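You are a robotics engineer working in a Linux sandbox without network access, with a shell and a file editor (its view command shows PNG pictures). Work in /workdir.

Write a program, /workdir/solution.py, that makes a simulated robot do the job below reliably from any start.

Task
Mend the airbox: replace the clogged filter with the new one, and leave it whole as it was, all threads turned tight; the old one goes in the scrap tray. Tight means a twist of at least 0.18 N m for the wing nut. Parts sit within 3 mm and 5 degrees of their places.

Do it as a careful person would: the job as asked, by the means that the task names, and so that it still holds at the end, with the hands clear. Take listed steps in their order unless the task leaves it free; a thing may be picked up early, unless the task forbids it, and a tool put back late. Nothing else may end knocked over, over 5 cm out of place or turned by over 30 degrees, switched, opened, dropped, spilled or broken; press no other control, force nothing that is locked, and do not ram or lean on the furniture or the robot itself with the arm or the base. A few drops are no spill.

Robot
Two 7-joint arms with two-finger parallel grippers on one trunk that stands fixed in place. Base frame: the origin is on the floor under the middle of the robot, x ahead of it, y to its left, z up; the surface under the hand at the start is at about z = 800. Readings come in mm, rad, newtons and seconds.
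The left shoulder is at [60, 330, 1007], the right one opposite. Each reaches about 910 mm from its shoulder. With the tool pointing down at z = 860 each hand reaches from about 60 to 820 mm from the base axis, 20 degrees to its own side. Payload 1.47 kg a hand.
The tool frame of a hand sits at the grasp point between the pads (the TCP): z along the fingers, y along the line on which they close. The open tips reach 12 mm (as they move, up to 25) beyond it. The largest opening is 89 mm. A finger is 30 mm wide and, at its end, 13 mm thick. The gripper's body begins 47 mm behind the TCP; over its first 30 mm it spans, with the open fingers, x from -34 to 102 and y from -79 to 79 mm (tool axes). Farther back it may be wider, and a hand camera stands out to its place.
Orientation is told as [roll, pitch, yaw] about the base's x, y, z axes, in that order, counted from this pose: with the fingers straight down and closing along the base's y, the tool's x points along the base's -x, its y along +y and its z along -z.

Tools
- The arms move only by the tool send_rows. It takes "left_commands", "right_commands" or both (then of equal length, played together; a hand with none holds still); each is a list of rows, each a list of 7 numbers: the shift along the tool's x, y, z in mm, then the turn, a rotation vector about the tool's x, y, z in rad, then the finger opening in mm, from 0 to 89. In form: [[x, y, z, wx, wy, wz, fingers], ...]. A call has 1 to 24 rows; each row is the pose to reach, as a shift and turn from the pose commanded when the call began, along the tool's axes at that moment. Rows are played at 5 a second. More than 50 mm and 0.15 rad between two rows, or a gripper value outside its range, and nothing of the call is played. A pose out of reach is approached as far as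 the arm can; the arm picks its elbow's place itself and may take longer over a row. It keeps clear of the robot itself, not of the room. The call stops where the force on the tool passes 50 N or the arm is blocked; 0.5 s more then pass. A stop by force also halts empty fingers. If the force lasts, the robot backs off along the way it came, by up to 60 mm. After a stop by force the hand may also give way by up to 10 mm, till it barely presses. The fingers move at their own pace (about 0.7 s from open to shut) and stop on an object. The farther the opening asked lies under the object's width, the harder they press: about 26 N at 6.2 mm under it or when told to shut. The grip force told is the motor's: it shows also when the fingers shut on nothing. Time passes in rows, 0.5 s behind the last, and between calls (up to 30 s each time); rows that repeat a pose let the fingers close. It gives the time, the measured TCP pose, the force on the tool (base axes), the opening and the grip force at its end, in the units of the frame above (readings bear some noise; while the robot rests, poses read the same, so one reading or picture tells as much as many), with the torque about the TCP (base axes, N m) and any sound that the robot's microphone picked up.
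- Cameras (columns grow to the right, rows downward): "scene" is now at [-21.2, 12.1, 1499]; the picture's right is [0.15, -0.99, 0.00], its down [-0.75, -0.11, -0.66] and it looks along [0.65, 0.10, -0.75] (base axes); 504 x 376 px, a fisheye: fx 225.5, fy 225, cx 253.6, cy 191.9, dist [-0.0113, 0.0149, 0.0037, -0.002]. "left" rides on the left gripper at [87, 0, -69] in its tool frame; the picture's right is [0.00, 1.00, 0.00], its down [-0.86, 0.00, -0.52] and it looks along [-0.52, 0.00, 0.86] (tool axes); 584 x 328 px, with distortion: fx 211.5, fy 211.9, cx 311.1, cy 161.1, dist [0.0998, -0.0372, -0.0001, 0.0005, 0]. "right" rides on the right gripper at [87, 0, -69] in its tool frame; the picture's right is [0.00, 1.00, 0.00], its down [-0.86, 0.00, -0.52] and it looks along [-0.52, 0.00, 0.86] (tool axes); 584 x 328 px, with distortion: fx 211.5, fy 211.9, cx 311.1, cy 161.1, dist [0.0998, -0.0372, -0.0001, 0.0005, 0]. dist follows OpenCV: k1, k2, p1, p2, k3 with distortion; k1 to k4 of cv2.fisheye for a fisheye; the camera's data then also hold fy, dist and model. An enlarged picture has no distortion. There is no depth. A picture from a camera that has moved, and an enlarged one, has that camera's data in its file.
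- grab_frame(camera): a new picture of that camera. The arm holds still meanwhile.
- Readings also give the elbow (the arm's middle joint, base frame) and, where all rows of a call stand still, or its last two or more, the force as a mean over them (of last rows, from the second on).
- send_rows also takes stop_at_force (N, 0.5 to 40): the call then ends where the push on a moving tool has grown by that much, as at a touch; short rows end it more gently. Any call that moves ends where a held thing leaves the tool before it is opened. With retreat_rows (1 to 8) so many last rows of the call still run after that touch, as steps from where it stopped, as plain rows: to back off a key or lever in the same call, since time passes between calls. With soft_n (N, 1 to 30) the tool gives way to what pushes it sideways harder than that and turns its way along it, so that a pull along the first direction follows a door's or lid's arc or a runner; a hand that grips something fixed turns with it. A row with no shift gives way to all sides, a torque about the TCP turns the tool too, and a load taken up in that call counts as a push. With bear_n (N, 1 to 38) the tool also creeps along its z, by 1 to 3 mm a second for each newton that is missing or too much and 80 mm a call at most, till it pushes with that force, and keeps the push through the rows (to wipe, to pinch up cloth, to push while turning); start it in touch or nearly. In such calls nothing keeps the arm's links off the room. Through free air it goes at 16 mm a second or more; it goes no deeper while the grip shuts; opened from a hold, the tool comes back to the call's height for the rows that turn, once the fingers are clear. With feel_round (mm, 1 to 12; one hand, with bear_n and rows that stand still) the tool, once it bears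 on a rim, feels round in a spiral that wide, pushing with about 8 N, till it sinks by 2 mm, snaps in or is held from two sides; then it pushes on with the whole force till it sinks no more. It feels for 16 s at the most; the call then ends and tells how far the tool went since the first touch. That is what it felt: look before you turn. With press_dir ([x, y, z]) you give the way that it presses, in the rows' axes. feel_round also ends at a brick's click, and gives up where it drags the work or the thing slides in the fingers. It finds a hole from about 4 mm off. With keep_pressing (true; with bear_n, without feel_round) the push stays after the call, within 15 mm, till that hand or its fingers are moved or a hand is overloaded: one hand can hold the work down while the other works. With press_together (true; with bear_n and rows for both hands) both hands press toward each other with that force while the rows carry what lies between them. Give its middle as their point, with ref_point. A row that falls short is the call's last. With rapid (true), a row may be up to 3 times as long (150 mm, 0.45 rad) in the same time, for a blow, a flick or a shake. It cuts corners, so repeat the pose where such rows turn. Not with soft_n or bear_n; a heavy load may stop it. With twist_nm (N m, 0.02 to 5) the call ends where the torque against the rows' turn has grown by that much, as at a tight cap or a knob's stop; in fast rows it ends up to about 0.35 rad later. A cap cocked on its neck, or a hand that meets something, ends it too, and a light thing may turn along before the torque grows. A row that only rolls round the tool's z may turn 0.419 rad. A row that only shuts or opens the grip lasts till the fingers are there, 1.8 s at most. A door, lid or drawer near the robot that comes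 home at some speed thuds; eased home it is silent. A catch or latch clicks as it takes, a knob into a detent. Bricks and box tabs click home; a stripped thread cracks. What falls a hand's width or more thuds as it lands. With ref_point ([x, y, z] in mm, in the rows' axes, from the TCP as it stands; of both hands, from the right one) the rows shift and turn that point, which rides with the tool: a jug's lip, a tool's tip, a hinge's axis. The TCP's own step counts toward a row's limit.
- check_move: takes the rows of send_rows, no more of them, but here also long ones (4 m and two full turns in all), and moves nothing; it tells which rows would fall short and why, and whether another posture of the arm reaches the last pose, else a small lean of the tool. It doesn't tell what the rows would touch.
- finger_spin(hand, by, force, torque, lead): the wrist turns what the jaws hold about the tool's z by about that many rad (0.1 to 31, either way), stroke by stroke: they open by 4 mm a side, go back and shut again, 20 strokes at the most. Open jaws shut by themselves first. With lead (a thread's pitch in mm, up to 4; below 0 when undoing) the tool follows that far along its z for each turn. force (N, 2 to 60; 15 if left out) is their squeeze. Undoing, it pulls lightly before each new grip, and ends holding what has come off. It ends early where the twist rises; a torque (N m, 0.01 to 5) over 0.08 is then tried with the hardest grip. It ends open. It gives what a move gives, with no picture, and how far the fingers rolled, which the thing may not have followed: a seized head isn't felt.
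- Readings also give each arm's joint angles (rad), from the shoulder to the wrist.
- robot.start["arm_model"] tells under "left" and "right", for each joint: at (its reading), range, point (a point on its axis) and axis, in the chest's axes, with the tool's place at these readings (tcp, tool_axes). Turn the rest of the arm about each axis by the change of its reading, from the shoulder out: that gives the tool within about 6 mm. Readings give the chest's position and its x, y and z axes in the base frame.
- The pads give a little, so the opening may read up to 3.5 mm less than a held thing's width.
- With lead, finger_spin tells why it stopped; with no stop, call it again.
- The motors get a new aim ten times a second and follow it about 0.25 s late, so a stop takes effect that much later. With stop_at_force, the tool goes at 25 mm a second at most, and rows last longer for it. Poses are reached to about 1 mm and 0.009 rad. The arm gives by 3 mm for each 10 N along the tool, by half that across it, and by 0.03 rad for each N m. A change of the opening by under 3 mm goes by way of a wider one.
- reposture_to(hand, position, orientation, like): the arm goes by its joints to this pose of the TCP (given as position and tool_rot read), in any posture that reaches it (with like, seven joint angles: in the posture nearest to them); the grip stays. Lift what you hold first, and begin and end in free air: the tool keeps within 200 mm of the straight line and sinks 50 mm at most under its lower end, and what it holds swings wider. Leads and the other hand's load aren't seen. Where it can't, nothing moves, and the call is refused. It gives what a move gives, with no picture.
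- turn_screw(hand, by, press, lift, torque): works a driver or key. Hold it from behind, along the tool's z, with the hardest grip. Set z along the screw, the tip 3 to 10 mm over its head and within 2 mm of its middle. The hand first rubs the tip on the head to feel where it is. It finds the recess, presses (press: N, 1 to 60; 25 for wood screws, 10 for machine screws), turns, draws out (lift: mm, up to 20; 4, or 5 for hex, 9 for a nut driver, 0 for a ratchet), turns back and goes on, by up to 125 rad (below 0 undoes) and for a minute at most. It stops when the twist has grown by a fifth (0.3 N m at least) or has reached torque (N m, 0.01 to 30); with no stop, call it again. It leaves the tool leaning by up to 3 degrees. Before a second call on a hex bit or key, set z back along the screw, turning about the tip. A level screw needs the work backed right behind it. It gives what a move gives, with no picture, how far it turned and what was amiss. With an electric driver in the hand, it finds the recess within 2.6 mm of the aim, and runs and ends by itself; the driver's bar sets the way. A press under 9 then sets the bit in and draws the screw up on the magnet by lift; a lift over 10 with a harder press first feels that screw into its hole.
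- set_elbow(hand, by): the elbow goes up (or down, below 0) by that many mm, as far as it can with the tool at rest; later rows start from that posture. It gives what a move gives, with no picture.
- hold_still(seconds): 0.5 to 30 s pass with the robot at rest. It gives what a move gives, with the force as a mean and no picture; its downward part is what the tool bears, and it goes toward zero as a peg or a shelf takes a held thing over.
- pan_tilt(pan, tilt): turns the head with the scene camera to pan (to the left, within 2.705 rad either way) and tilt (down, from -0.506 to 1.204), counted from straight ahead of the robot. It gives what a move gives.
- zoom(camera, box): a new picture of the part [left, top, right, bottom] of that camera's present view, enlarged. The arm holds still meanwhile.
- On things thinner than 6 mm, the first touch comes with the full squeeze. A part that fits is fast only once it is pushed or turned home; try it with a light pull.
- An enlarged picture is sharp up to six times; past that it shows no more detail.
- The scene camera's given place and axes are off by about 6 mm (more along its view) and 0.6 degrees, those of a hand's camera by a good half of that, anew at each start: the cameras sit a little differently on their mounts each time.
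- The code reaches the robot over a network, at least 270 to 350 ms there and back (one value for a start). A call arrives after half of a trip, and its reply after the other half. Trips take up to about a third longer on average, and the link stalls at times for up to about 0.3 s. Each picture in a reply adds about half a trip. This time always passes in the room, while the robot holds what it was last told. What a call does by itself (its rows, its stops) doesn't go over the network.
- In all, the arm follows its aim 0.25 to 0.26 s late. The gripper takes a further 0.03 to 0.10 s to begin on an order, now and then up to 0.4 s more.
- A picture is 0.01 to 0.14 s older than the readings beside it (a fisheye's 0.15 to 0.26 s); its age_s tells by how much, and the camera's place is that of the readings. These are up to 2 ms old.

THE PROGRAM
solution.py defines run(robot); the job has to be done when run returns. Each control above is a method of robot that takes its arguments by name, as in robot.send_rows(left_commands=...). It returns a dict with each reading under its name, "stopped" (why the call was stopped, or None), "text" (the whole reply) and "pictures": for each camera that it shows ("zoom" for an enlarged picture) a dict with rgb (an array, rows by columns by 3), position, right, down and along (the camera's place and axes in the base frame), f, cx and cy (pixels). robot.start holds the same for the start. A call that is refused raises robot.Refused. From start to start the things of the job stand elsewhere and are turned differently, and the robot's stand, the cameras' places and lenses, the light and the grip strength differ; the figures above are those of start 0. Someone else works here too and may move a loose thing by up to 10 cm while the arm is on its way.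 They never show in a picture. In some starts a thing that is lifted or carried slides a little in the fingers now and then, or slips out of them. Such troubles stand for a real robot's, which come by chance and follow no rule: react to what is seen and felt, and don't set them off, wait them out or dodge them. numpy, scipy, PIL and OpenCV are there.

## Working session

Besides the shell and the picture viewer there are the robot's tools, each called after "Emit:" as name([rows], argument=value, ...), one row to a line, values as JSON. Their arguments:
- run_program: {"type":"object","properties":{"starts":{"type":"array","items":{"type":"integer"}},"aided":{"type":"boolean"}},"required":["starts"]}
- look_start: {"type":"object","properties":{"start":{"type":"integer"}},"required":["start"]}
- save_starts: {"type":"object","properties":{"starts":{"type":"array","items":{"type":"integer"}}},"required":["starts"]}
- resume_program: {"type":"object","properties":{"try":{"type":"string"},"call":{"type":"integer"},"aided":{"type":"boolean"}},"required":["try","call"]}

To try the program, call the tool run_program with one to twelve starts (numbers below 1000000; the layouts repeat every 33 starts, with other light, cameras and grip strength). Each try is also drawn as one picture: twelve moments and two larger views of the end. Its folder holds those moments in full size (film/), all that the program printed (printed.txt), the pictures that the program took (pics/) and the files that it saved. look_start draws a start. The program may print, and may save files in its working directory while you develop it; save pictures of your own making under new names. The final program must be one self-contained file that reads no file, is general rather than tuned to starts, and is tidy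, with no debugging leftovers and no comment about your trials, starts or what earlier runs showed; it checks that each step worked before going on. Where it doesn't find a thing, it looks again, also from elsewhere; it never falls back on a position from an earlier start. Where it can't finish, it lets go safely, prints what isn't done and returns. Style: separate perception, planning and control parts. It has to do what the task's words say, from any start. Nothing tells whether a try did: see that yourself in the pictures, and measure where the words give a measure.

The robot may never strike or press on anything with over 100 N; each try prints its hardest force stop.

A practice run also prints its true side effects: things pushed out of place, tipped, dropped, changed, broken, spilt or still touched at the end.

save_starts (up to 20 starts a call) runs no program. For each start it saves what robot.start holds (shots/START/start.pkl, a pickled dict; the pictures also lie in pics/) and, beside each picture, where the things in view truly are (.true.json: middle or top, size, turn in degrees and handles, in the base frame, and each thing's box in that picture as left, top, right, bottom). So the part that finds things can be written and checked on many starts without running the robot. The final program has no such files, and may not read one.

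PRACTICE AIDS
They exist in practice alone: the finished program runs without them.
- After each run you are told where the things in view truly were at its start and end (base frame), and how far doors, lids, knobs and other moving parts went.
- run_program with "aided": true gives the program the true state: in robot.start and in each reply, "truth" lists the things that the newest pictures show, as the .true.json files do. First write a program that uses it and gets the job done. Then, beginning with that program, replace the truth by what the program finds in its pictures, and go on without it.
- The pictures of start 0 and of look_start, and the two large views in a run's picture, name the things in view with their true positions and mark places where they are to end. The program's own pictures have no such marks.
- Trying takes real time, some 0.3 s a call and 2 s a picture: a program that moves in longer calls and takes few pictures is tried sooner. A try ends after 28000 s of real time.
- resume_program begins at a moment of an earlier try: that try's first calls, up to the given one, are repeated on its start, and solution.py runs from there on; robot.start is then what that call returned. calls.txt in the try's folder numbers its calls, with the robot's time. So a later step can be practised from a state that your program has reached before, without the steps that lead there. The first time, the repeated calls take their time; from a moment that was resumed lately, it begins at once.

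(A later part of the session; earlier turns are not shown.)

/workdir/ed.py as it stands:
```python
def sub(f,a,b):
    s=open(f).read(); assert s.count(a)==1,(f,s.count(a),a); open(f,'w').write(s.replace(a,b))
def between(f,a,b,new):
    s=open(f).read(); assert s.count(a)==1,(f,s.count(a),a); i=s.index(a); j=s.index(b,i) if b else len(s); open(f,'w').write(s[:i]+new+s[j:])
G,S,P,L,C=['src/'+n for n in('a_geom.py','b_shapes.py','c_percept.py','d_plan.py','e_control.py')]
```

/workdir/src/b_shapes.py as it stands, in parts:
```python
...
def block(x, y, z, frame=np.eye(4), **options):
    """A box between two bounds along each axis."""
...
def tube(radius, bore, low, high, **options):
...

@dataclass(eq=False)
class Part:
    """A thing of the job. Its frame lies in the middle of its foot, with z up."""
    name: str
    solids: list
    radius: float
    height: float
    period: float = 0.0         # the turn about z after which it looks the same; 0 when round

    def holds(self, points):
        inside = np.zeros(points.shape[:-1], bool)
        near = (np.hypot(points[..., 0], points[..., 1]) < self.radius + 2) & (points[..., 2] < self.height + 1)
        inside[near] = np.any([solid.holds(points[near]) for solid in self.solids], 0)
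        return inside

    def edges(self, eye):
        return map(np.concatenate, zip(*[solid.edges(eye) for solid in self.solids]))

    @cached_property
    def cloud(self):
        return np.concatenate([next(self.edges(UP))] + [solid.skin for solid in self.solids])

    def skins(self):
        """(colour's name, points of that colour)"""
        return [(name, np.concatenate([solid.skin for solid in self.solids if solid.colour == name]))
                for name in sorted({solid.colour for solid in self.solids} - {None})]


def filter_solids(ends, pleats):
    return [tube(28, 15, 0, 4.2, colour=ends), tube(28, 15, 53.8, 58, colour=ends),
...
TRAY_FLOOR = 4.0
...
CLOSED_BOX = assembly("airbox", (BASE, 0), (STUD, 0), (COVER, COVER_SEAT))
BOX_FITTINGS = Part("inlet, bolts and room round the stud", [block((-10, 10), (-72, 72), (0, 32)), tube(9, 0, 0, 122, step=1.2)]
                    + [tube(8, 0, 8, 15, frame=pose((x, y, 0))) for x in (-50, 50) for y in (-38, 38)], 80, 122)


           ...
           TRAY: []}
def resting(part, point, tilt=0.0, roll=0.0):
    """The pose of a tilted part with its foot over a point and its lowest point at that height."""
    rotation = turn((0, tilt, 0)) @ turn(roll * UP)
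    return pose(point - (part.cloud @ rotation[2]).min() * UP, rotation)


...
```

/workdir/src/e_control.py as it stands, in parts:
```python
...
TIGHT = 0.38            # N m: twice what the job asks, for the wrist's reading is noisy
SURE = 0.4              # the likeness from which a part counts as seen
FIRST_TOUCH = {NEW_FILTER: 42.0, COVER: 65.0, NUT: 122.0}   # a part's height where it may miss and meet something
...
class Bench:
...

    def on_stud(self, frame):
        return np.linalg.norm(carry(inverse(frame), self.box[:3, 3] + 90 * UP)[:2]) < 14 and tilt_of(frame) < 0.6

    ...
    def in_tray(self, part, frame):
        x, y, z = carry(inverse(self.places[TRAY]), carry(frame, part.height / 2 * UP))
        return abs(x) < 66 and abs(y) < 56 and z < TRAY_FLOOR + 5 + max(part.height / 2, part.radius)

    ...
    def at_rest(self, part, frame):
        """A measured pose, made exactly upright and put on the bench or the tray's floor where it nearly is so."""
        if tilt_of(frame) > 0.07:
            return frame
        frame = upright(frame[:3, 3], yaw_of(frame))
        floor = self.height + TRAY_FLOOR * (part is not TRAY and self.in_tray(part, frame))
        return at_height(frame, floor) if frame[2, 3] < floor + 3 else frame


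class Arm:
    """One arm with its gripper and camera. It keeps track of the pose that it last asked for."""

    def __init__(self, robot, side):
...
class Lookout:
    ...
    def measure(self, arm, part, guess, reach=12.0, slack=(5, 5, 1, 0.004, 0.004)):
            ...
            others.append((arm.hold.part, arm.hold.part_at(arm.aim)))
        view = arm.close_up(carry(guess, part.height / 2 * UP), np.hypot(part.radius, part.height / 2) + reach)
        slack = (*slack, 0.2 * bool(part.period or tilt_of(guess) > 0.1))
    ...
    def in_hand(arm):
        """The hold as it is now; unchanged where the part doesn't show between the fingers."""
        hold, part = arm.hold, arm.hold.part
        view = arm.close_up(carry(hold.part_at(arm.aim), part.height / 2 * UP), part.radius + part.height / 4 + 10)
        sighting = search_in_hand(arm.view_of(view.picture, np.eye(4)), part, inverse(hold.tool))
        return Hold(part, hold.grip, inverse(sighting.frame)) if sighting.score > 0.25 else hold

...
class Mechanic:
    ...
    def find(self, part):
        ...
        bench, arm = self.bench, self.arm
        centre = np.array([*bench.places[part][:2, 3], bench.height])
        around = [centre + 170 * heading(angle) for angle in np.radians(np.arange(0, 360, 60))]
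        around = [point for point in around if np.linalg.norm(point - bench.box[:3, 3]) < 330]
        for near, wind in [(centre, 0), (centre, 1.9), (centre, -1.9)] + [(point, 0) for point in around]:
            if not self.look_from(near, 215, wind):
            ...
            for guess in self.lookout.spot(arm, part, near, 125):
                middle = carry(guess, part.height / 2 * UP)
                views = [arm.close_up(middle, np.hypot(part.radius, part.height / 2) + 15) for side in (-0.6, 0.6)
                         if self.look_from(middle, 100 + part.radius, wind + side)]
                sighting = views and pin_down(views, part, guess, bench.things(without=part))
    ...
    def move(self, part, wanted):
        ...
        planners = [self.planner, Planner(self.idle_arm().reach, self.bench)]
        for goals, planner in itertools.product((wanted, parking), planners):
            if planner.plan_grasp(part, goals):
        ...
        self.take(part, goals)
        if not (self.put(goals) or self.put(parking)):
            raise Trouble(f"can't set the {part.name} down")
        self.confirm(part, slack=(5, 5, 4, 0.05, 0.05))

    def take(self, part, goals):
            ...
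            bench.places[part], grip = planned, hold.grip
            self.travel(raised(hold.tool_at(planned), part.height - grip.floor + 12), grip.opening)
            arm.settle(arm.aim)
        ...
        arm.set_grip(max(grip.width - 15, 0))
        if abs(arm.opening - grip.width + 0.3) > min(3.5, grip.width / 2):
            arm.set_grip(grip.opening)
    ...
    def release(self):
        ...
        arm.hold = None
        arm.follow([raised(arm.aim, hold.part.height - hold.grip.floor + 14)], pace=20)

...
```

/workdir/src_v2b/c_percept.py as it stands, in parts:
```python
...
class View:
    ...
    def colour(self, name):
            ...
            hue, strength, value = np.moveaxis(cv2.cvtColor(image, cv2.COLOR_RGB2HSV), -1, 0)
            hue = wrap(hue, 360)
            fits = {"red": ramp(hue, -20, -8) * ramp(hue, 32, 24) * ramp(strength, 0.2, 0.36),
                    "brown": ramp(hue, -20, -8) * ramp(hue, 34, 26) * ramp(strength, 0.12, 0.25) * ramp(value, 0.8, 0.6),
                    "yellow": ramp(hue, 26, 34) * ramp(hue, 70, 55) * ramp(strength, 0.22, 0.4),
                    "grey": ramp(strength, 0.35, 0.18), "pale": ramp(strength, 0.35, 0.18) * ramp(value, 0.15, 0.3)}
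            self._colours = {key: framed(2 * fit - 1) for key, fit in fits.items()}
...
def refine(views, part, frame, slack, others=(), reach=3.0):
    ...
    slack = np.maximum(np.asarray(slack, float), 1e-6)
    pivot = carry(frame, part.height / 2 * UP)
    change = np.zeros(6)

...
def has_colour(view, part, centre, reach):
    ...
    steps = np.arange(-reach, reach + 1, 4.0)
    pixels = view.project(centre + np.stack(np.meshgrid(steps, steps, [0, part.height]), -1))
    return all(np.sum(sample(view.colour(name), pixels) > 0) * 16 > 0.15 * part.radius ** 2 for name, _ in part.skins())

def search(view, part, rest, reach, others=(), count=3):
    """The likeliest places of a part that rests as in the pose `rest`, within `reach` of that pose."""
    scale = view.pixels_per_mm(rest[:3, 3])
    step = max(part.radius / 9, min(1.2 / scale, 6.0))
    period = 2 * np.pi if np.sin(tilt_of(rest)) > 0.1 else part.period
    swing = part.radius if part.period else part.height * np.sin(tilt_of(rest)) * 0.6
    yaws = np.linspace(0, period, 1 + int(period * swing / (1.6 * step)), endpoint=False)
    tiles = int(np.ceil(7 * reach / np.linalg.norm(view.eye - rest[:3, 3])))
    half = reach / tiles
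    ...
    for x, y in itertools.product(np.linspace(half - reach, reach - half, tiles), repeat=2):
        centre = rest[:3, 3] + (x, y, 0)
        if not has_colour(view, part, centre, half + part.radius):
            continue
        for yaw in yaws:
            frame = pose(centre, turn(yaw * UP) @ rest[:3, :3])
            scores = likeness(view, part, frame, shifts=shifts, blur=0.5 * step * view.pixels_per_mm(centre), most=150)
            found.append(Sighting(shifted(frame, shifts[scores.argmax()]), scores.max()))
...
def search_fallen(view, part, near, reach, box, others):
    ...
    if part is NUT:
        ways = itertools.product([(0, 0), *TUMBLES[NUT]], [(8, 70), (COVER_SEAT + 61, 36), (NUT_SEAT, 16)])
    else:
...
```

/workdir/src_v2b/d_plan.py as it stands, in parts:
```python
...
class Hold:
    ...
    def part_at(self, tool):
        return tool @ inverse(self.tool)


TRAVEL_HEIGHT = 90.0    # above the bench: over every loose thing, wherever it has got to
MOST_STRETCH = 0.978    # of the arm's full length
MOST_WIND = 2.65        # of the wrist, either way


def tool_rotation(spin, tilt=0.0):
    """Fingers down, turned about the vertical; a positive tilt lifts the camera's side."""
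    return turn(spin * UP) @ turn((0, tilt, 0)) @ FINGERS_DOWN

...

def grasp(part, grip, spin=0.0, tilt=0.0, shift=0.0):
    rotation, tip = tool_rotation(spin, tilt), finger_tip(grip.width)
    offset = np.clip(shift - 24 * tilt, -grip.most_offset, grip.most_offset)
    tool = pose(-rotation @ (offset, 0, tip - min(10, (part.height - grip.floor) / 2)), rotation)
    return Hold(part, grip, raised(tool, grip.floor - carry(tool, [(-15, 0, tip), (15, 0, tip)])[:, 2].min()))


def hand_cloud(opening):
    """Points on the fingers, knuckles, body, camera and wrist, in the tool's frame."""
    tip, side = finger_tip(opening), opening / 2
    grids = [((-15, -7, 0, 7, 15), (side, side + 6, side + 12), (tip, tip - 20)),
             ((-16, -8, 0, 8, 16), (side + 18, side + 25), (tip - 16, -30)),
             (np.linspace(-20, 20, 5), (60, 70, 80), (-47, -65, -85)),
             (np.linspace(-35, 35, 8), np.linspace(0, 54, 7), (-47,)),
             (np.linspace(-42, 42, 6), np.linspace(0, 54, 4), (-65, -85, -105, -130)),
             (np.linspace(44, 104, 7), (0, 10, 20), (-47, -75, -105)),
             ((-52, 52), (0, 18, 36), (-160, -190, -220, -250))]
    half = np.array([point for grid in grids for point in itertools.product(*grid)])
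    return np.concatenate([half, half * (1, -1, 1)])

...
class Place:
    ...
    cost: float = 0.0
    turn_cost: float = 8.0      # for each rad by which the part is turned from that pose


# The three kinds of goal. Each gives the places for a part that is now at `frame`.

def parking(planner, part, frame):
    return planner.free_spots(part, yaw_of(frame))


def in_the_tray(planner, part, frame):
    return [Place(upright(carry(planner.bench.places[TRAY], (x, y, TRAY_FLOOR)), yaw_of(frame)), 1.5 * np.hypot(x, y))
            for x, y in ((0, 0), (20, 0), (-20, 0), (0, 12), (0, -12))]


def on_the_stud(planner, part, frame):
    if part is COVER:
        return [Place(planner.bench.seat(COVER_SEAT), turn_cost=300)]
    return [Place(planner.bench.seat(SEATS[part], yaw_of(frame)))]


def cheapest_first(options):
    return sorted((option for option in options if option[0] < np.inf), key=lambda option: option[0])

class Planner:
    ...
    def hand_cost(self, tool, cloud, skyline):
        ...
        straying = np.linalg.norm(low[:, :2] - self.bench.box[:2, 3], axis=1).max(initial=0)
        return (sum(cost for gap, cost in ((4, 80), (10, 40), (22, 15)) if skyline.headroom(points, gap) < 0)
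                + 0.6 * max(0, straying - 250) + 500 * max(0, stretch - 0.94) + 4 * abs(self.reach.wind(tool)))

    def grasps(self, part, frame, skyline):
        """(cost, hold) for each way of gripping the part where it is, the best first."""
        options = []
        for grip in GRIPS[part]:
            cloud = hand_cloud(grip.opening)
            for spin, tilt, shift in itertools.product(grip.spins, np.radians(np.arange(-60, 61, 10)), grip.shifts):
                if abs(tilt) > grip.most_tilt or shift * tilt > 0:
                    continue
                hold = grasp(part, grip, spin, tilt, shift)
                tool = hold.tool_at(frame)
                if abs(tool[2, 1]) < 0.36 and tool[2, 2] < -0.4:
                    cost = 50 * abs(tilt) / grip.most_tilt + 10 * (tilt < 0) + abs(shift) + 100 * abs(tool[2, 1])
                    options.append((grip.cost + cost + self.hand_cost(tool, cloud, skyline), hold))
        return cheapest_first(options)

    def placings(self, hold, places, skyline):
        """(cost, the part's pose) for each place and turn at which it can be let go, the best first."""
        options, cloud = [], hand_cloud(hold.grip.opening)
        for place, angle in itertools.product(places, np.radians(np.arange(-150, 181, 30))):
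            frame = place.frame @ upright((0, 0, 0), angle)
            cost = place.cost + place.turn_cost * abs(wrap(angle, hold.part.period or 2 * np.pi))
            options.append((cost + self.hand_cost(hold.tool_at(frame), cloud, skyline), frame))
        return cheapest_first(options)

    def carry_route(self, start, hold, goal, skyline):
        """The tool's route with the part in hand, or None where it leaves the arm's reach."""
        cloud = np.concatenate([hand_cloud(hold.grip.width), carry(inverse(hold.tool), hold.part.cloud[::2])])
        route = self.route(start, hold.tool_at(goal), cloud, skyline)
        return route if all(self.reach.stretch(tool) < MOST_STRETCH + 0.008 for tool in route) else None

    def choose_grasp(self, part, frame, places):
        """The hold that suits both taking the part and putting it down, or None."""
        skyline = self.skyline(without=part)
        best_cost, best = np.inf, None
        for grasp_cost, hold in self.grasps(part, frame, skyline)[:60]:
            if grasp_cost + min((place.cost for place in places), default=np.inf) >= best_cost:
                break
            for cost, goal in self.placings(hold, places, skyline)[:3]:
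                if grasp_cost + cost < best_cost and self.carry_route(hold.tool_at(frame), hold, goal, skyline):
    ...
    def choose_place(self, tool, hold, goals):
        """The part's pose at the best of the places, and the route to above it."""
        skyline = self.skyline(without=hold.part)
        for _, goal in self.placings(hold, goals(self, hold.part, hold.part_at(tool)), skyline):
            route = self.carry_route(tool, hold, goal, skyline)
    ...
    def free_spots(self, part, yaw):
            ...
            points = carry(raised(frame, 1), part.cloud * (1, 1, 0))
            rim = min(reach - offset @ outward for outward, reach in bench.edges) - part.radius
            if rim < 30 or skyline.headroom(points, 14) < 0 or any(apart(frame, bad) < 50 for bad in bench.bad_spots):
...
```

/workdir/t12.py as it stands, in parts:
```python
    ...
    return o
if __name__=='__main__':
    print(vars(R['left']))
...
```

```bash
cd /workdir && python3 - <<'E'
from ed import *
# ---- shapes
sub(S,'''    """The pose of a tilted part with its foot over a point and its lowest point at that height."""
    rotation = turn((0, tilt, 0)) @ turn(roll * UP)
    return pose(point - (part.cloud @ rotation[2]).min() * UP, rotation)
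''','''    """The pose of a part that leans toward +x, with its middle over a point and its lowest point at that height."""
    rotation = turn((0, tilt, 0)) @ turn(roll * UP)
    return pose(point - (part.height / 2 * rotation[0, 2], 0, (part.cloud @ rotation[2]).min()), rotation)
''')
sub(S,'''    def skins(self):''','''    def middle(self, frame):
        return carry(frame, self.height / 2 * UP)

    def bottom(self, frame):
        return carry(frame, self.cloud)[:, 2].min()

    def skins(self):''')
sub(S,'''BOX_FITTINGS = Part("inlet, bolts and room round the stud", [block((-10, 10), (-72, 72), (0, 32)), tube(9, 0, 0, 122, step=1.2)]
''','''BOX_FITTINGS = Part("inlet, bolts and room round the stud",
                    [block((-10, 10), (-72, 72), (0, 32)), tube(9, 0, 0, 122, step=1.2)]
''')
# ---- perception
sub(P,'''            hue = wrap(hue, 360)
''','''            hue, grey = wrap(hue, 360), ramp(strength * value / (value + 0.15), 0.35, 0.18)
''')
sub(P,'''"grey": ramp(strength, 0.35, 0.18), "pale": ramp(strength, 0.35, 0.18) * ramp(value, 0.15, 0.3)}''','''"grey": grey, "pale": grey * ramp(value, 0.15, 0.3)}''')
sub(P,'''    pivot = carry(frame, part.height / 2 * UP)
''','''    pivot = part.middle(frame)
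''')
sub(P,'''    pixels = view.project(centre + np.stack(np.meshgrid(steps, steps, [0, part.height]), -1))
''','''    pixels = view.project(centre + np.stack(np.meshgrid(steps, steps, [-part.height / 2, part.height / 2]), -1))
''')
sub(P,'''    scale = view.pixels_per_mm(rest[:3, 3])
    step = max(part.radius / 9, min(1.2 / scale, 6.0))
''','''    middle = part.middle(rest)
    step = max(part.radius / 9, min(1.2 / view.pixels_per_mm(middle), 6.0))
''')
sub(P,'''np.linalg.norm(view.eye - rest[:3, 3])))''','''np.linalg.norm(view.eye - middle)))''')
sub(P,'''        centre = rest[:3, 3] + (x, y, 0)
''','''        centre = middle + (x, y, 0)
''')
sub(P,'''            frame = pose(centre, turn(yaw * UP) @ rest[:3, :3])
''','''            frame = upright(centre, yaw) @ shifted(rest, -middle)
''')
sub(P,'''(COVER_SEAT + 61, 36)''','''(COVER_SEAT + 61, 40)''')
sub(P,'''    middle = carry(guess, part.height / 2 * UP)
    floor = np.array([*middle[:2], carry(guess, part.cloud)[:, 2].min()])
''','''    floor = np.array([*part.middle(guess)[:2], part.bottom(guess)])
''')
# ---- planning
between(L,'@dataclass\nclass Grip:','@dataclass\nclass Hold:','''@dataclass
class Grip:
    """A way of holding a part."""
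    width: float            # of the part between the pads
    opening: float          # of the fingers as they come
    floor: float            # the least height of the finger tips above the part's foot
    depth: float            # how far they reach past the spot that they hold
    tilts: tuple            # the least and the most, of the tool against the part's axis
    most_offset: float      # of that spot from the middle of the pads
    spins: tuple = tuple(np.radians(np.arange(0, 360, 15)))
    shifts: tuple = (0.0,)  # by which the fingers may stand aside, along the pads
    height: float = 0.0     # of that spot on the part's axis, as far as the floor allows
    cost: float = 0.0


ALONG_WINGS, ACROSS_WINGS = (0, np.pi), (-np.pi / 2, np.pi / 2)
BY_HUB = Grip(15, 42, 2, 8, (0, 0.53), 11, ALONG_WINGS)
GRIPS = {NUT: [BY_HUB,
               Grip(15, 24, 2, 8, (0, 0.53), 11, ALONG_WINGS, (0, -9, 9), cost=30),
               Grip(3, 12, 10, 4, (0, 0.71), 22, ALONG_WINGS, (0, -11, 11, -22, 22), cost=120),
               Grip(36.6, 47, 3, 7.5, (0, 0.88), 10, ACROSS_WINGS, (0, -10, 10), cost=90),
               Grip(36.6, 47, -np.inf, 6.3, (1.35, np.pi), 5, ACROSS_WINGS, height=14)],
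         COVER: [Grip(36.6, 62, 63, 7, (0, 0.9), 9),
                 Grip(36.6, 56, 65, 11, (0.9, 1.6), 9, cost=20),
                 Grip(83.6, 89, -np.inf, 9, (1.55, np.pi), 0, height=16, cost=120)]}
GRIPS[NEW_FILTER] = GRIPS[OLD_FILTER] = [Grip(56, 82, 33, 10, (0, 1.05), 6), Grip(56, 70, 33, 11, (1, 1.8), 6, cost=20)]


''')
sub(L,'''        return tool @ inverse(self.tool)

''','''        return tool @ inverse(self.tool)

    def tips(self):
        """The corners of the finger tips in the part's frame."""
        tip = finger_tip(self.grip.width)
        return carry(self.tool, [(-15, 0, tip), (15, 0, tip)])

    def moved(self, shift):
        return Hold(self.part, self.grip, shifted(self.tool, shift))

''')
between(L,'def grasp(part','def hand_cloud','''def grasp(part, grip, spin=0.0, tilt=0.0, shift=0.0):
    rotation = tool_rotation(spin, tilt)
    spot = np.clip(shift - 24 * tilt, -grip.most_offset, grip.most_offset), 0, finger_tip(grip.width) - grip.depth
    hold = Hold(part, grip, pose(grip.height * UP - rotation @ spot, rotation))
    return hold.moved(max(0, grip.floor - hold.tips()[:, 2].min()) * UP)


def spins_for(grip, frame):
    """The grip's spins and, for a tilted part, those near them at which the fingers close on a level line."""
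    level = np.arctan2(frame[2, 1], frame[2, 0]) + np.array([0, np.pi])
    return [*grip.spins, *(spin for spin in level if np.sin(tilt_of(frame)) > 0.2
                           and abs(wrap(np.array(grip.spins) - spin)).min() < 0.4)]


''')
sub(L,'''    half = np.array([point for grid in grids for point in itertools.product(*grid)])
''','''    wrist = [radius * heading(np.linspace(0, np.pi, 13)) + z * UP
             for radius, z in ((70, -205), (110, -215), (122, -247), (110, -280))]
    half = np.concatenate([list(itertools.product(*grid)) for grid in grids] + wrist)
''')
sub(L,'''    turn_cost: float = 8.0      # for each rad by which the part is turned from that pose


# The three kinds of goal. Each gives the places for a part that is now at `frame`.

def parking(planner, part, frame):
    return planner.free_spots(part, yaw_of(frame))


def in_the_tray(planner, part, frame):
    return [Place(upright(carry(planner.bench.places[TRAY], (x, y, TRAY_FLOOR)), yaw_of(frame)), 1.5 * np.hypot(x, y))
            for x, y in ((0, 0), (20, 0), (-20, 0), (0, 12), (0, -12))]
''','''    turn_cost: float = 8.0      # for each rad by which the part is turned from that pose
    tilt: float = 0.0           # at which the part is let go there


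# The kinds of goal. Each gives the places for a part that is now at `frame`.

def parking(planner, part, frame):
    """A fallen part may be let go a little aslant: it tips upright by itself."""
    spots = planner.free_spots(part, yaw_of(frame))
    return spots + (planner.tilted(spots, 0.3) + planner.tilted(spots, 0.55) if tilt_of(frame) > 0.2 else [])


def on_its_side(planner, part, frame):
    """For a part that can't be stood up in one move."""
    return planner.tilted(planner.free_spots(part, 0.0), np.pi / 2) if tilt_of(frame) > 0.9 else []


def in_the_tray(planner, part, frame):
    spots = [Place(upright(carry(planner.bench.places[TRAY], (x, y, TRAY_FLOOR)), yaw_of(frame)), 1.5 * np.hypot(x, y))
             for x, y in ((0, 0), (20, 0), (-20, 0), (0, 12), (0, -12))]
    return spots + (planner.tilted(spots[:1], np.pi / 2) if tilt_of(frame) > 0.9 else [])
''')
sub(L,'''        return (sum(cost for gap, cost in ((4, 80), (10, 40), (22, 15)) if skyline.headroom(points, gap) < 0)
                + 0.6 * max(0, straying - 250) + 500 * max(0, stretch - 0.94) + 4 * abs(self.reach.wind(tool)))
''','''        aslant = np.linalg.norm(tool[:2, 2]) - tool[:3, 2] @ heading(self.reach.bearing(tool[:3, 3]))
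        return (sum(cost for gap, cost in ((4, 80), (10, 40), (22, 15)) if skyline.headroom(points, gap) < 0)
                + 0.6 * max(0, straying - 250) + 500 * max(0, stretch - 0.94) + 4 * abs(self.reach.wind(tool))
                + 60 * aslant)
''')
between(L,'    def grasps(self','    def carry_route','''    def grasps(self, part, frame, skyline):
        """(cost, hold) for each way of gripping the part where it is, the best first."""
        options, bottom = [], part.bottom(frame)
        for grip in GRIPS[part]:
            cloud, (least, most) = hand_cloud(grip.opening), grip.tilts
            tilts = [tilt for tilt in np.radians(np.arange(-170, 181, 10))
                     if least <= abs(tilt) <= most and (not least or tilt_of(frame) > 0.5)]
            for spin, tilt, shift in itertools.product(spins_for(grip, frame), tilts, grip.shifts):
                hold = grasp(part, grip, spin, tilt, shift)
                lift = max(0, bottom + 1.2 - carry(frame, hold.tips())[:, 2].min())
                hold = hold.moved(lift * frame[2, :3])
                tool = hold.tool_at(frame)
                if shift * tilt <= 0 and lift < 5.5 and abs(tool[2, 1]) < 0.36 and tool[2, 2] < -0.4:
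                    cost = 50 * abs(tilt) / most + 10 * (tilt < 0) + abs(shift) + 25 * lift + 100 * abs(tool[2, 1])
                    options.append((grip.cost + cost + self.hand_cost(tool, cloud, skyline), hold))
        return cheapest_first(options)

    def placings(self, hold, places, skyline):
        """(cost, the part's pose) for each place and turn at which it can be let go, the best first."""
        options, cloud = [], hand_cloud(hold.grip.opening)
        for place in places:
            lie, period = np.eye(4), hold.part.period or 2 * np.pi
            if place.tilt:
                roll = -np.arctan2(hold.tool[1, 2], hold.tool[0, 2])
                lie, period = resting(hold.part, np.zeros(3), place.tilt, roll), 2 * np.pi
            for angle in np.radians(np.arange(-150, 181, 30)):
                frame = place.frame @ upright((0, 0, 0), angle) @ lie
                cost = place.cost + place.turn_cost * abs(wrap(angle, period))
                options.append((cost + self.hand_cost(hold.tool_at(frame), cloud, skyline), frame))
        return cheapest_first(options)

    def tilted(self, places, tilt):
        """The same places for a part that leans away from the shoulder."""
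        return [Place(upright(place.frame[:3, 3], self.reach.bearing(place.frame[:3, 3])), place.cost + 200 * tilt, 50, tilt)
                for place in places]

''')
# ---- control
between(C,'        """A measured pose, made exactly upright','\n\nclass Arm:','''        """A measured pose, made exactly upright and put on the bench or the tray's floor where it nearly is so."""
        if tilt_of(frame) < 0.07:
            frame = upright(frame[:3, 3], yaw_of(frame))
        gap = part.bottom(frame) - self.height - TRAY_FLOOR * (part is not TRAY and self.in_tray(part, frame))
        return raised(frame, -gap) if gap < 3 else frame
''')
sub(C,'carry(frame, part.height / 2 * UP))\n        return abs(x)','part.middle(frame))\n        return abs(x)')
sub(C,'arm.close_up(carry(guess, part.height / 2 * UP), np.hypot','arm.close_up(part.middle(guess), np.hypot')
sub(C,'carry(hold.part_at(arm.aim), part.height / 2 * UP)','part.middle(hold.part_at(arm.aim))')
sub(C,'middle = carry(guess, part.height / 2 * UP)','middle = part.middle(guess)')
sub(C,'''        centre = np.array([*bench.places[part][:2, 3], bench.height])
        around = [centre + 170 * heading(angle) for angle in np.radians(np.arange(0, 360, 60))]
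        around = [point for point in around if np.linalg.norm(point - bench.box[:3, 3]) < 330]
''','''        centre = np.array([*part.middle(bench.places[part])[:2], bench.height])
        around = sorted(bench.grid(), key=lambda point: np.linalg.norm(point - centre))
''')
sub(C,'''    def on_stud(self, frame):''','''    def rim(self, point):
        """How far a point is from the bench's nearest edge."""
        return min(distance - (point - self.box[:3, 3]) @ outward for outward, distance in self.edges)

    def grid(self):
        """Points spread over the bench round the airbox."""
        points = [self.box[:3, 3] + distance * heading(angle) for distance, count in ((0, 1), (170, 6), (330, 12))
                  for angle in np.linspace(0, 2 * np.pi, count, endpoint=False)]
        return [point for point in points if self.rim(point) > -40]

    def on_stud(self, frame):''')
sub(L,'rim = min(reach - offset @ outward for outward, reach in bench.edges) - part.radius','rim = bench.rim(point) - part.radius')
sub(C,'itertools.product((wanted, parking), planners)','itertools.product((wanted, parking, on_its_side), planners)')
sub(C,'''        if not (self.put(goals) or self.put(parking)):
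            raise Trouble(f"can't set the {part.name} down")
        self.confirm(part, slack=(5, 5, 4, 0.05, 0.05))
''','''        if not any(map(self.put, (goals, parking, on_its_side))):
            raise Trouble(f"can't set the {part.name} down")
        if tilt_of(self.bench.places[part]) > 0.1:
            self.find(part)
        else:
            self.confirm(part, slack=(5, 5, 4, 0.05, 0.05))
''')
sub(C,'raised(hold.tool_at(planned), part.height - grip.floor + 12)','raised(hold.tool_at(planned), HOVER)')
sub(C,'arm.follow([raised(arm.aim, hold.part.height - hold.grip.floor + 14)], pace=20)','arm.follow([raised(arm.aim, HOVER)], pace=20)')
sub(C,'''SURE = 0.4 ''','''HOVER = 35.0            # how far above its grip the hand is clear of a part
SURE = 0.4 ''')
E
export OMP_NUM_THREADS=1 OPENBLAS_NUM_THREADS=1; cat > t19.py <<'E'
from t12 import *
import collections
PARTS={'nut':NUT,'cover':COVER,'new':NEW_FILTER,'old':OLD_FILTER}
def g(s):
    rng=np.random.default_rng(s); b=setup(s); out=[]
    h=min(R,key=lambda h:max(np.array([np.linalg.norm((x[:3,3]-R[h].shoulder)[:2]) for x in(b.box,b.places[NEW_FILTER],b.places[TRAY])])/(660,830,790)))
    Ps=[Planner(R[h],b),Planner(R['left' if h=='right' else 'right'],b)]; P=Ps[0]
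    part=PARTS[sys.argv[1]]; way=TUMBLES[part][int(sys.argv[2])]
    if part is not NUT:
        b.places[NUT]=P.free_spots(NUT,0)[0].frame
    if part not in (NUT,COVER): b.places[COVER]=P.free_spots(COVER,0)[0].frame
    if part is NEW_FILTER: b.places[OLD_FILTER]=raised(b.places[TRAY],4)
    wanted=in_the_tray if part is OLD_FILTER else on_the_stud
    sky=P.skyline(without=part)
    while len(out)<4:
        r=rng.uniform(60,220); pt=b.box[:3,3]+r*heading(rng.uniform(0,7))
        if b.rim(pt)<30: continue
        fr=upright(pt,rng.uniform(0,7))@resting(part,np.zeros(3),*way)
        if sky.headroom(carry(fr,part.cloud)+0.6*UP,0)<0: continue
        b.places[part]=fr; steps=[]; t=time.time()
        for k in range(4):
            for goals,p in itertools.product((wanted,parking,on_its_side),Ps):
                plan=p.plan_grasp(part,goals)
                if plan: break
            else: steps.append('NONE'); break
            f,hold=plan; tool=hold.tool_at(f); goal,_=p.choose_place(tool,hold,goals)
            steps.append('%s%s g%d tau%.0f lean%.0f>%.0f rho%.0f'%(goals.__name__,'' if p is P else '(other)',[x is hold.grip for x in GRIPS[part]].index(True),180-np.degrees(tilt_of(hold.tool)),180-np.degrees(tilt_of(tool)),180-np.degrees(tilt_of(hold.tool_at(goal))),np.degrees(tilt_of(goal))))
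            b.places[part]=goal if tilt_of(goal)>1 else upright((*part.middle(goal)[:2],800),yaw_of(goal))
            if goals is wanted: break
        out.append('%2d r%3d d%3d %4.1fs '%(s,r,np.linalg.norm((pt-P.reach.shoulder)[:2]),time.time()-t)+' | '.join(steps))
    return out
if __name__=='__main__':
    for o in Pool(2).imap(g,range(0,33,4)): print('\n'.join(o),flush=True)
E
python3 t19.py nut 1
```

```text
 0 r146 d751  2.9s NONE
 0 r176 d651  0.1s on_the_stud g4 tau90 lean0>90 rho0
 0 r127 d737  2.5s NONE
 0 r167 d670  2.9s NONE
 4 r216 d656  0.3s on_the_stud g4 tau90 lean0>90 rho0
 4 r120 d556  6.7s on_its_side g4 tau110 lean20>20 rho90 | on_the_stud g4 tau90 lean0>90 rho0
 4 r128 d557  4.0s NONE
 4 r 88 d425  0.2s on_the_stud g4 tau80 lean10>80 rho0
 8 r112 d645  3.0s NONE
 8 r186 d767  2.9s NONE
 8 r101 d575  0.3s on_the_stud g4 tau90 lean0>90 rho0
 8 r100 d586  3.4s parking g4 tau100 lean10>68 rho32 | on_the_stud g0 tau0 lean0>0 rho0
12 r100 d407  0.2s on_the_stud g4 tau80 lean10>80 rho0
12 r167 d448  0.2s on_the_stud g4 tau90 lean0>90 rho0
12 r197 d507  0.3s on_the_stud g4 tau90 lean0>90 rho0
12 r 77 d307  4.1s NONE
16 r171 d710  0.2s on_the_stud g4 tau80 lean10>80 rho0
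16 r213 d772  7.5s on_its_side(other) g4 tau110 lean20>20 rho90 | on_the_stud g4 tau90 lean0>90 rho0
16 r 86 d510  3.4s NONE
16 r 72 d554  2.9s NONE
20 r104 d466  5.8s on_its_side g4 tau130 lean40>40 rho90 | on_the_stud(other) g4 tau90 lean0>90 rho0
20 r108 d667  0.2s on_the_stud g4 tau90 lean0>90 rho0
20 r189 d664  0.2s on_the_stud g4 tau90 lean0>90 rho0
20 r112 d672  0.2s on_the_stud(other) g4 tau90 lean0>90 rho0
24 r112 d491  0.2s on_the_stud g4 tau80 lean10>80 rho0
24 r141 d570  3.2s NONE
24 r199 d730  4.3s on_its_side g4 tau110 lean20>20 rho90 | on_the_stud g4 tau90 lean0>90 rho0
24 r191 d738  0.2s on_the_stud g4 tau80 lean10>80 rho0
28 r196 d836 11.4s on_its_side g4 tau130 lean40>40 rho90 | on_its_side g4 tau120 lean30>30 rho90 | on_the_stud g4 tau90 lean0>90 rho0
28 r200 d784  3.4s NONE
28 r190 d855  4.1s parking(other) g4 tau100 lean10>68 rho32 | on_the_stud g0 tau0 lean0>0 rho0
28 r 88 d636  0.2s on_the_stud g4 tau80 lean10>80 rho0
32 r111 d333  4.1s NONE
32 r133 d261  6.4s on_its_side g4 tau100 lean10>10 rho90 | on_the_stud g4 tau90 lean0>90 rho0
32 r156 d466  0.3s on_the_stud g4 tau90 lean0>90 rho0
32 r 84 d393  3.5s NONE
```

```bash
cd /workdir && export OMP_NUM_THREADS=1 OPENBLAS_NUM_THREADS=1; cat > t20.py <<'E'
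from t12 import *
import collections
PARTS={'nut':NUT,'cover':COVER,'new':NEW_FILTER,'old':OLD_FILTER}
def g(s):
    rng=np.random.default_rng(s); b=setup(s); out=[]
    h=min(R,key=lambda h:max(np.array([np.linalg.norm((x[:3,3]-R[h].shoulder)[:2]) for x in(b.box,b.places[NEW_FILTER],b.places[TRAY])])/(660,830,790)))
    Ps=[Planner(R[h],b),Planner(R['left' if h=='right' else 'right'],b)]; P=Ps[0]
    part=NUT; way=([(0,0)]+TUMBLES[part])[int(sys.argv[1])]
    spot=P.free_spots(NUT,0)[0].frame[:3,3]; b.places[NUT]=upright(spot); park=P.free_spots(COVER,0)[0].frame
    while len(out)<10:
        b.places[COVER]=b.seat(31); sky=P.skyline(without=part)
        pt=b.box[:3,3]+rng.uniform(0.3,1)*(spot-b.box[:3,3])+rng.normal(0,25,3)*(1,1,0)
        for fl in (0,8):
            fr=upright(pt+fl*UP,rng.uniform(0,7))@resting(part,np.zeros(3),*way)
            if sky.headroom(carry(fr,part.cloud)+0.6*UP,0)>=0: break
        else: continue
        b.places[part]=fr; res='none'
        for name,c in (('on',b.seat(31)),('off',park)):
            b.places[COVER]=c; sky=P.skyline(without=part)
            if any(p.grasps(part,fr,sky) for p in Ps): res=name; break
        out.append((int(apart(fr,b.box)//20*20),res))
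    return out
if __name__=='__main__':
    c=collections.Counter(x for o in Pool(2).imap(g,range(0,33,2)) for x in o)
    for r in range(40,200,20): print(r,{k:c[r,k] for k in('on','off','none')})
E
for i in 0 2 4; do python3 t20.py $i; echo; done
```

```text
40 {'on': 0, 'off': 0, 'none': 1}
60 {'on': 20, 'off': 8, 'none': 4}
80 {'on': 51, 'off': 2, 'none': 0}
100 {'on': 36, 'off': 2, 'none': 0}
120 {'on': 28, 'off': 0, 'none': 0}
140 {'on': 10, 'off': 0, 'none': 1}
160 {'on': 7, 'off': 0, 'none': 0}
180 {'on': 0, 'off': 0, 'none': 0}

40 {'on': 0, 'off': 0, 'none': 3}
60 {'on': 9, 'off': 0, 'none': 21}
80 {'on': 13, 'off': 1, 'none': 34}
100 {'on': 30, 'off': 2, 'none': 18}
120 {'on': 21, 'off': 3, 'none': 3}
140 {'on': 6, 'off': 0, 'none': 0}
160 {'on': 5, 'off': 0, 'none': 0}
180 {'on': 1, 'off': 0, 'none': 0}

40 {'on': 0, 'off': 0, 'none': 2}
60 {'on': 6, 'off': 0, 'none': 22}
80 {'on': 10, 'off': 2, 'none': 41}
100 {'on': 20, 'off': 3, 'none': 23}
120 {'on': 18, 'off': 3, 'none': 6}
140 {'on': 8, 'off': 0, 'none': 1}
160 {'on': 4, 'off': 0, 'none': 0}
180 {'on': 1, 'off': 0, 'none': 0}
```

```bash
cd /workdir && python3 - <<'E'
from ed import *
sub(L,'''    cost: float = 0.0


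ALONG''','''    cost: float = 0.0
    loose: bool = False     # a pinch from above, whichever way the part lies; it only serves to move it as it is

    def fits(self, opening):
        return opening > 2 if self.loose else abs(opening - self.width + 0.3) < min(3.5, self.width / 2)


ALONG''')
sub(L,'''5, ACROSS_WINGS, height=14)],''','''5, ACROSS_WINGS, height=14),
               Grip(6, 47, 1.2, 7, (0, 0.71), 11, shifts=(0, -9, 9), cost=120, loose=True)],''')
between(L,'    def grasps(self','    def tilted','''    def grasps(self, part, frame, skyline):
        """(cost, hold) for each way of gripping the part where it is, the best first."""
        options, ground = [], upright((*part.middle(frame)[:2], part.bottom(frame)))
        for grip in GRIPS[part]:
            cloud, (least, most), base = hand_cloud(grip.opening), grip.tilts, ground if grip.loose else frame
            if (least or grip.loose) and tilt_of(frame) < 0.5:
                continue
            tilts = [tilt for tilt in np.radians(np.arange(-170, 181, 10)) if least <= abs(tilt) <= most]
            for spin, tilt, shift in itertools.product(spins_for(grip, base), tilts, grip.shifts):
                hold = grasp(part, grip, spin, tilt, shift)
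                lift = max(0, ground[2, 3] + 1.2 - carry(base, hold.tips())[:, 2].min())
                tool = raised(hold.tool_at(base), lift)
                if shift * tilt <= 0 and lift < 5.5 and abs(tool[2, 1]) < 0.36 and tool[2, 2] < -0.4:
                    cost = 50 * abs(tilt) / most + 10 * (tilt < 0) + abs(shift) + 25 * lift + 100 * abs(tool[2, 1])
                    cost += grip.cost + self.hand_cost(tool, cloud, skyline)
                    options.append((cost, Hold(part, grip, inverse(frame) @ tool)))
        return cheapest_first(options)

    def placings(self, hold, now, places, skyline):
        """(cost, the part's pose) for each place and turn at which it can be let go, the best first."""
        options, cloud = [], hand_cloud(hold.grip.opening)
        x, y, _ = 0.1 * hold.tool[:3, 2] - now[2, :3]       # the side that is down stays down
        for place in places:
            if hold.grip.loose and abs(place.tilt - tilt_of(now)) > 0.1:
                continue
            lie, period = np.eye(4), hold.part.period or 2 * np.pi
            if place.tilt:
                lie, period = resting(hold.part, np.zeros(3), place.tilt, -np.arctan2(y, x)), 2 * np.pi
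            for angle in np.radians(np.arange(-150, 181, 30)):
                frame = place.frame @ upright((0, 0, 0), angle) @ lie
                cost = place.cost + place.turn_cost * abs(wrap(angle, period))
                options.append((cost + self.hand_cost(hold.tool_at(frame), cloud, skyline), frame))
        return cheapest_first(options)

''')
sub(L,'self.placings(hold, places, skyline)[:3]','self.placings(hold, frame, places, skyline)[:3]')
sub(L,'''        skyline = self.skyline(without=hold.part)
        for _, goal in self.placings(hold, goals(self, hold.part, hold.part_at(tool)), skyline):''','''        skyline, now = self.skyline(without=hold.part), hold.part_at(tool)
        for _, goal in self.placings(hold, now, goals(self, hold.part, now), skyline):''')
sub(L,'''    """For a part that can't be stood up in one move."""
    return planner.tilted(planner.free_spots(part, 0.0), np.pi / 2) if tilt_of(frame) > 0.9 else []
''','''    """For a part that can't be stood up in one move: on its side or as it lies, where there is room."""
    spots = planner.free_spots(part, 0.0) if tilt_of(frame) > 0.9 else []
    return planner.tilted(spots, np.pi / 2) + (planner.tilted(spots, tilt_of(frame)) if tilt_of(frame) > 1.65 else [])
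''')
sub(L,'''
    def moved(self, shift):
        return Hold(self.part, self.grip, shifted(self.tool, shift))
''','')
sub(L,'''    return hold.moved(max(0, grip.floor - hold.tips()[:, 2].min()) * UP)
''','''    return Hold(part, grip, raised(hold.tool, max(0, grip.floor - hold.tips()[:, 2].min())))
''')
sub(C,'if abs(arm.opening - grip.width + 0.3) > min(3.5, grip.width / 2):','if not grip.fits(arm.opening):')
sub(C,'''        hold, part = arm.hold, arm.hold.part
        view''','''        hold, part = arm.hold, arm.hold.part
        if hold.grip.loose:
            return hold
        view''')
E
export OMP_NUM_THREADS=1 OPENBLAS_NUM_THREADS=1; python3 t20.py 2; python3 t19.py nut 1
```

```text
40 {'on': 0, 'off': 1, 'none': 2}
60 {'on': 23, 'off': 5, 'none': 2}
80 {'on': 46, 'off': 1, 'none': 1}
100 {'on': 50, 'off': 0, 'none': 0}
120 {'on': 27, 'off': 0, 'none': 0}
140 {'on': 6, 'off': 0, 'none': 0}
160 {'on': 5, 'off': 0, 'none': 0}
180 {'on': 1, 'off': 0, 'none': 0}
 0 r146 d751  5.2s on_its_side g5 tau118 lean40>38 rho90 | on_the_stud g4 tau90 lean0>90 rho0
 0 r176 d651  0.8s on_the_stud g4 tau90 lean0>90 rho0
 0 r127 d737  6.5s on_its_side g5 tau73 lean30>28 rho90 | on_the_stud g4 tau90 lean0>90 rho0
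 0 r167 d670 10.4s on_its_side g5 tau94 lean10>9 rho90 | parking g4 tau100 lean10>68 rho32 | on_the_stud g3 tau20 lean20>20 rho0
 4 r216 d656  1.1s on_the_stud g4 tau90 lean0>90 rho0
 4 r120 d556  9.8s on_its_side g5 tau90 lean0>0 rho90 | on_the_stud g4 tau90 lean0>90 rho0
 4 r128 d557  7.4s on_its_side g5 tau90 lean0>0 rho90 | on_the_stud g4 tau90 lean0>90 rho0
 4 r 88 d425  0.6s on_the_stud g4 tau80 lean10>80 rho0
 8 r112 d645 26.2s on_its_side g5 tau90 lean0>0 rho90 | on_its_side g5 tau90 lean0>0 rho90 | on_its_side g5 tau90 lean0>0 rho90 | on_its_side g5 tau90 lean0>0 rho90
 8 r186 d767  8.5s on_its_side g5 tau72 lean20>20 rho90 | on_the_stud g4 tau90 lean0>90 rho0
 8 r101 d575  0.5s on_the_stud g4 tau90 lean0>90 rho0
 8 r100 d586  3.5s parking g4 tau100 lean10>68 rho32 | on_the_stud g0 tau0 lean0>0 rho0
12 r100 d407  0.7s on_the_stud g4 tau80 lean10>80 rho0
12 r167 d448  0.8s on_the_stud g4 tau90 lean0>90 rho0
12 r197 d507  0.9s on_the_stud g4 tau90 lean0>90 rho0
12 r 77 d307  6.2s on_its_side g5 tau90 lean0>0 rho90 | on_the_stud g4 tau90 lean0>90 rho0
16 r171 d710  0.5s on_the_stud g4 tau80 lean10>80 rho0
16 r213 d772  7.4s on_its_side g5 tau84 lean20>18 rho90 | on_the_stud g4 tau90 lean0>90 rho0
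16 r 86 d510  7.5s on_its_side g5 tau90 lean0>0 rho90 | on_the_stud g4 tau90 lean0>90 rho0
16 r 72 d554  4.5s NONE
20 r104 d466  8.2s on_its_side g5 tau90 lean0>0 rho90 | on_the_stud(other) g4 tau90 lean0>90 rho0
20 r108 d667  0.6s on_the_stud g4 tau90 lean0>90 rho0
20 r189 d664  0.8s on_the_stud g4 tau90 lean0>90 rho0
20 r112 d672  1.1s on_the_stud(other) g4 tau90 lean0>90 rho0
24 r112 d491  0.6s on_the_stud g4 tau80 lean10>80 rho0
24 r141 d570  7.3s on_its_side g5 tau90 lean0>0 rho90 | on_the_stud g4 tau90 lean0>90 rho0
24 r199 d730  7.0s on_its_side g4 tau110 lean20>20 rho90 | on_the_stud g4 tau90 lean0>90 rho0
24 r191 d738  0.5s on_the_stud g4 tau80 lean10>80 rho0
28 r196 d836 29.9s on_its_side g4 tau130 lean40>40 rho90 | on_its_side g5 tau90 lean0>0 rho90 | on_its_side g5 tau90 lean0>0 rho90 | on_its_side g5 tau90 lean0>0 rho90
28 r200 d784  8.0s on_its_side g5 tau77 lean30>28 rho90 | on_the_stud g4 tau90 lean0>90 rho0
28 r190 d855  5.0s parking(other) g4 tau100 lean10>68 rho32 | on_the_stud g0 tau0 lean0>0 rho0
28 r 88 d636  0.4s on_the_stud g4 tau80 lean10>80 rho0
32 r111 d333  6.9s on_its_side g5 tau76 lean20>19 rho90 | on_the_stud g4 tau90 lean0>90 rho0
32 r133 d261  9.8s on_its_side g5 tau90 lean0>0 rho90 | on_the_stud g4 tau90 lean0>90 rho0
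32 r156 d466  1.0s on_the_stud g4 tau90 lean0>90 rho0
32 r 84 d393  6.3s on_its_side g5 tau90 lean0>0 rho90 | on_the_stud g4 tau90 lean0>90 rho0
```

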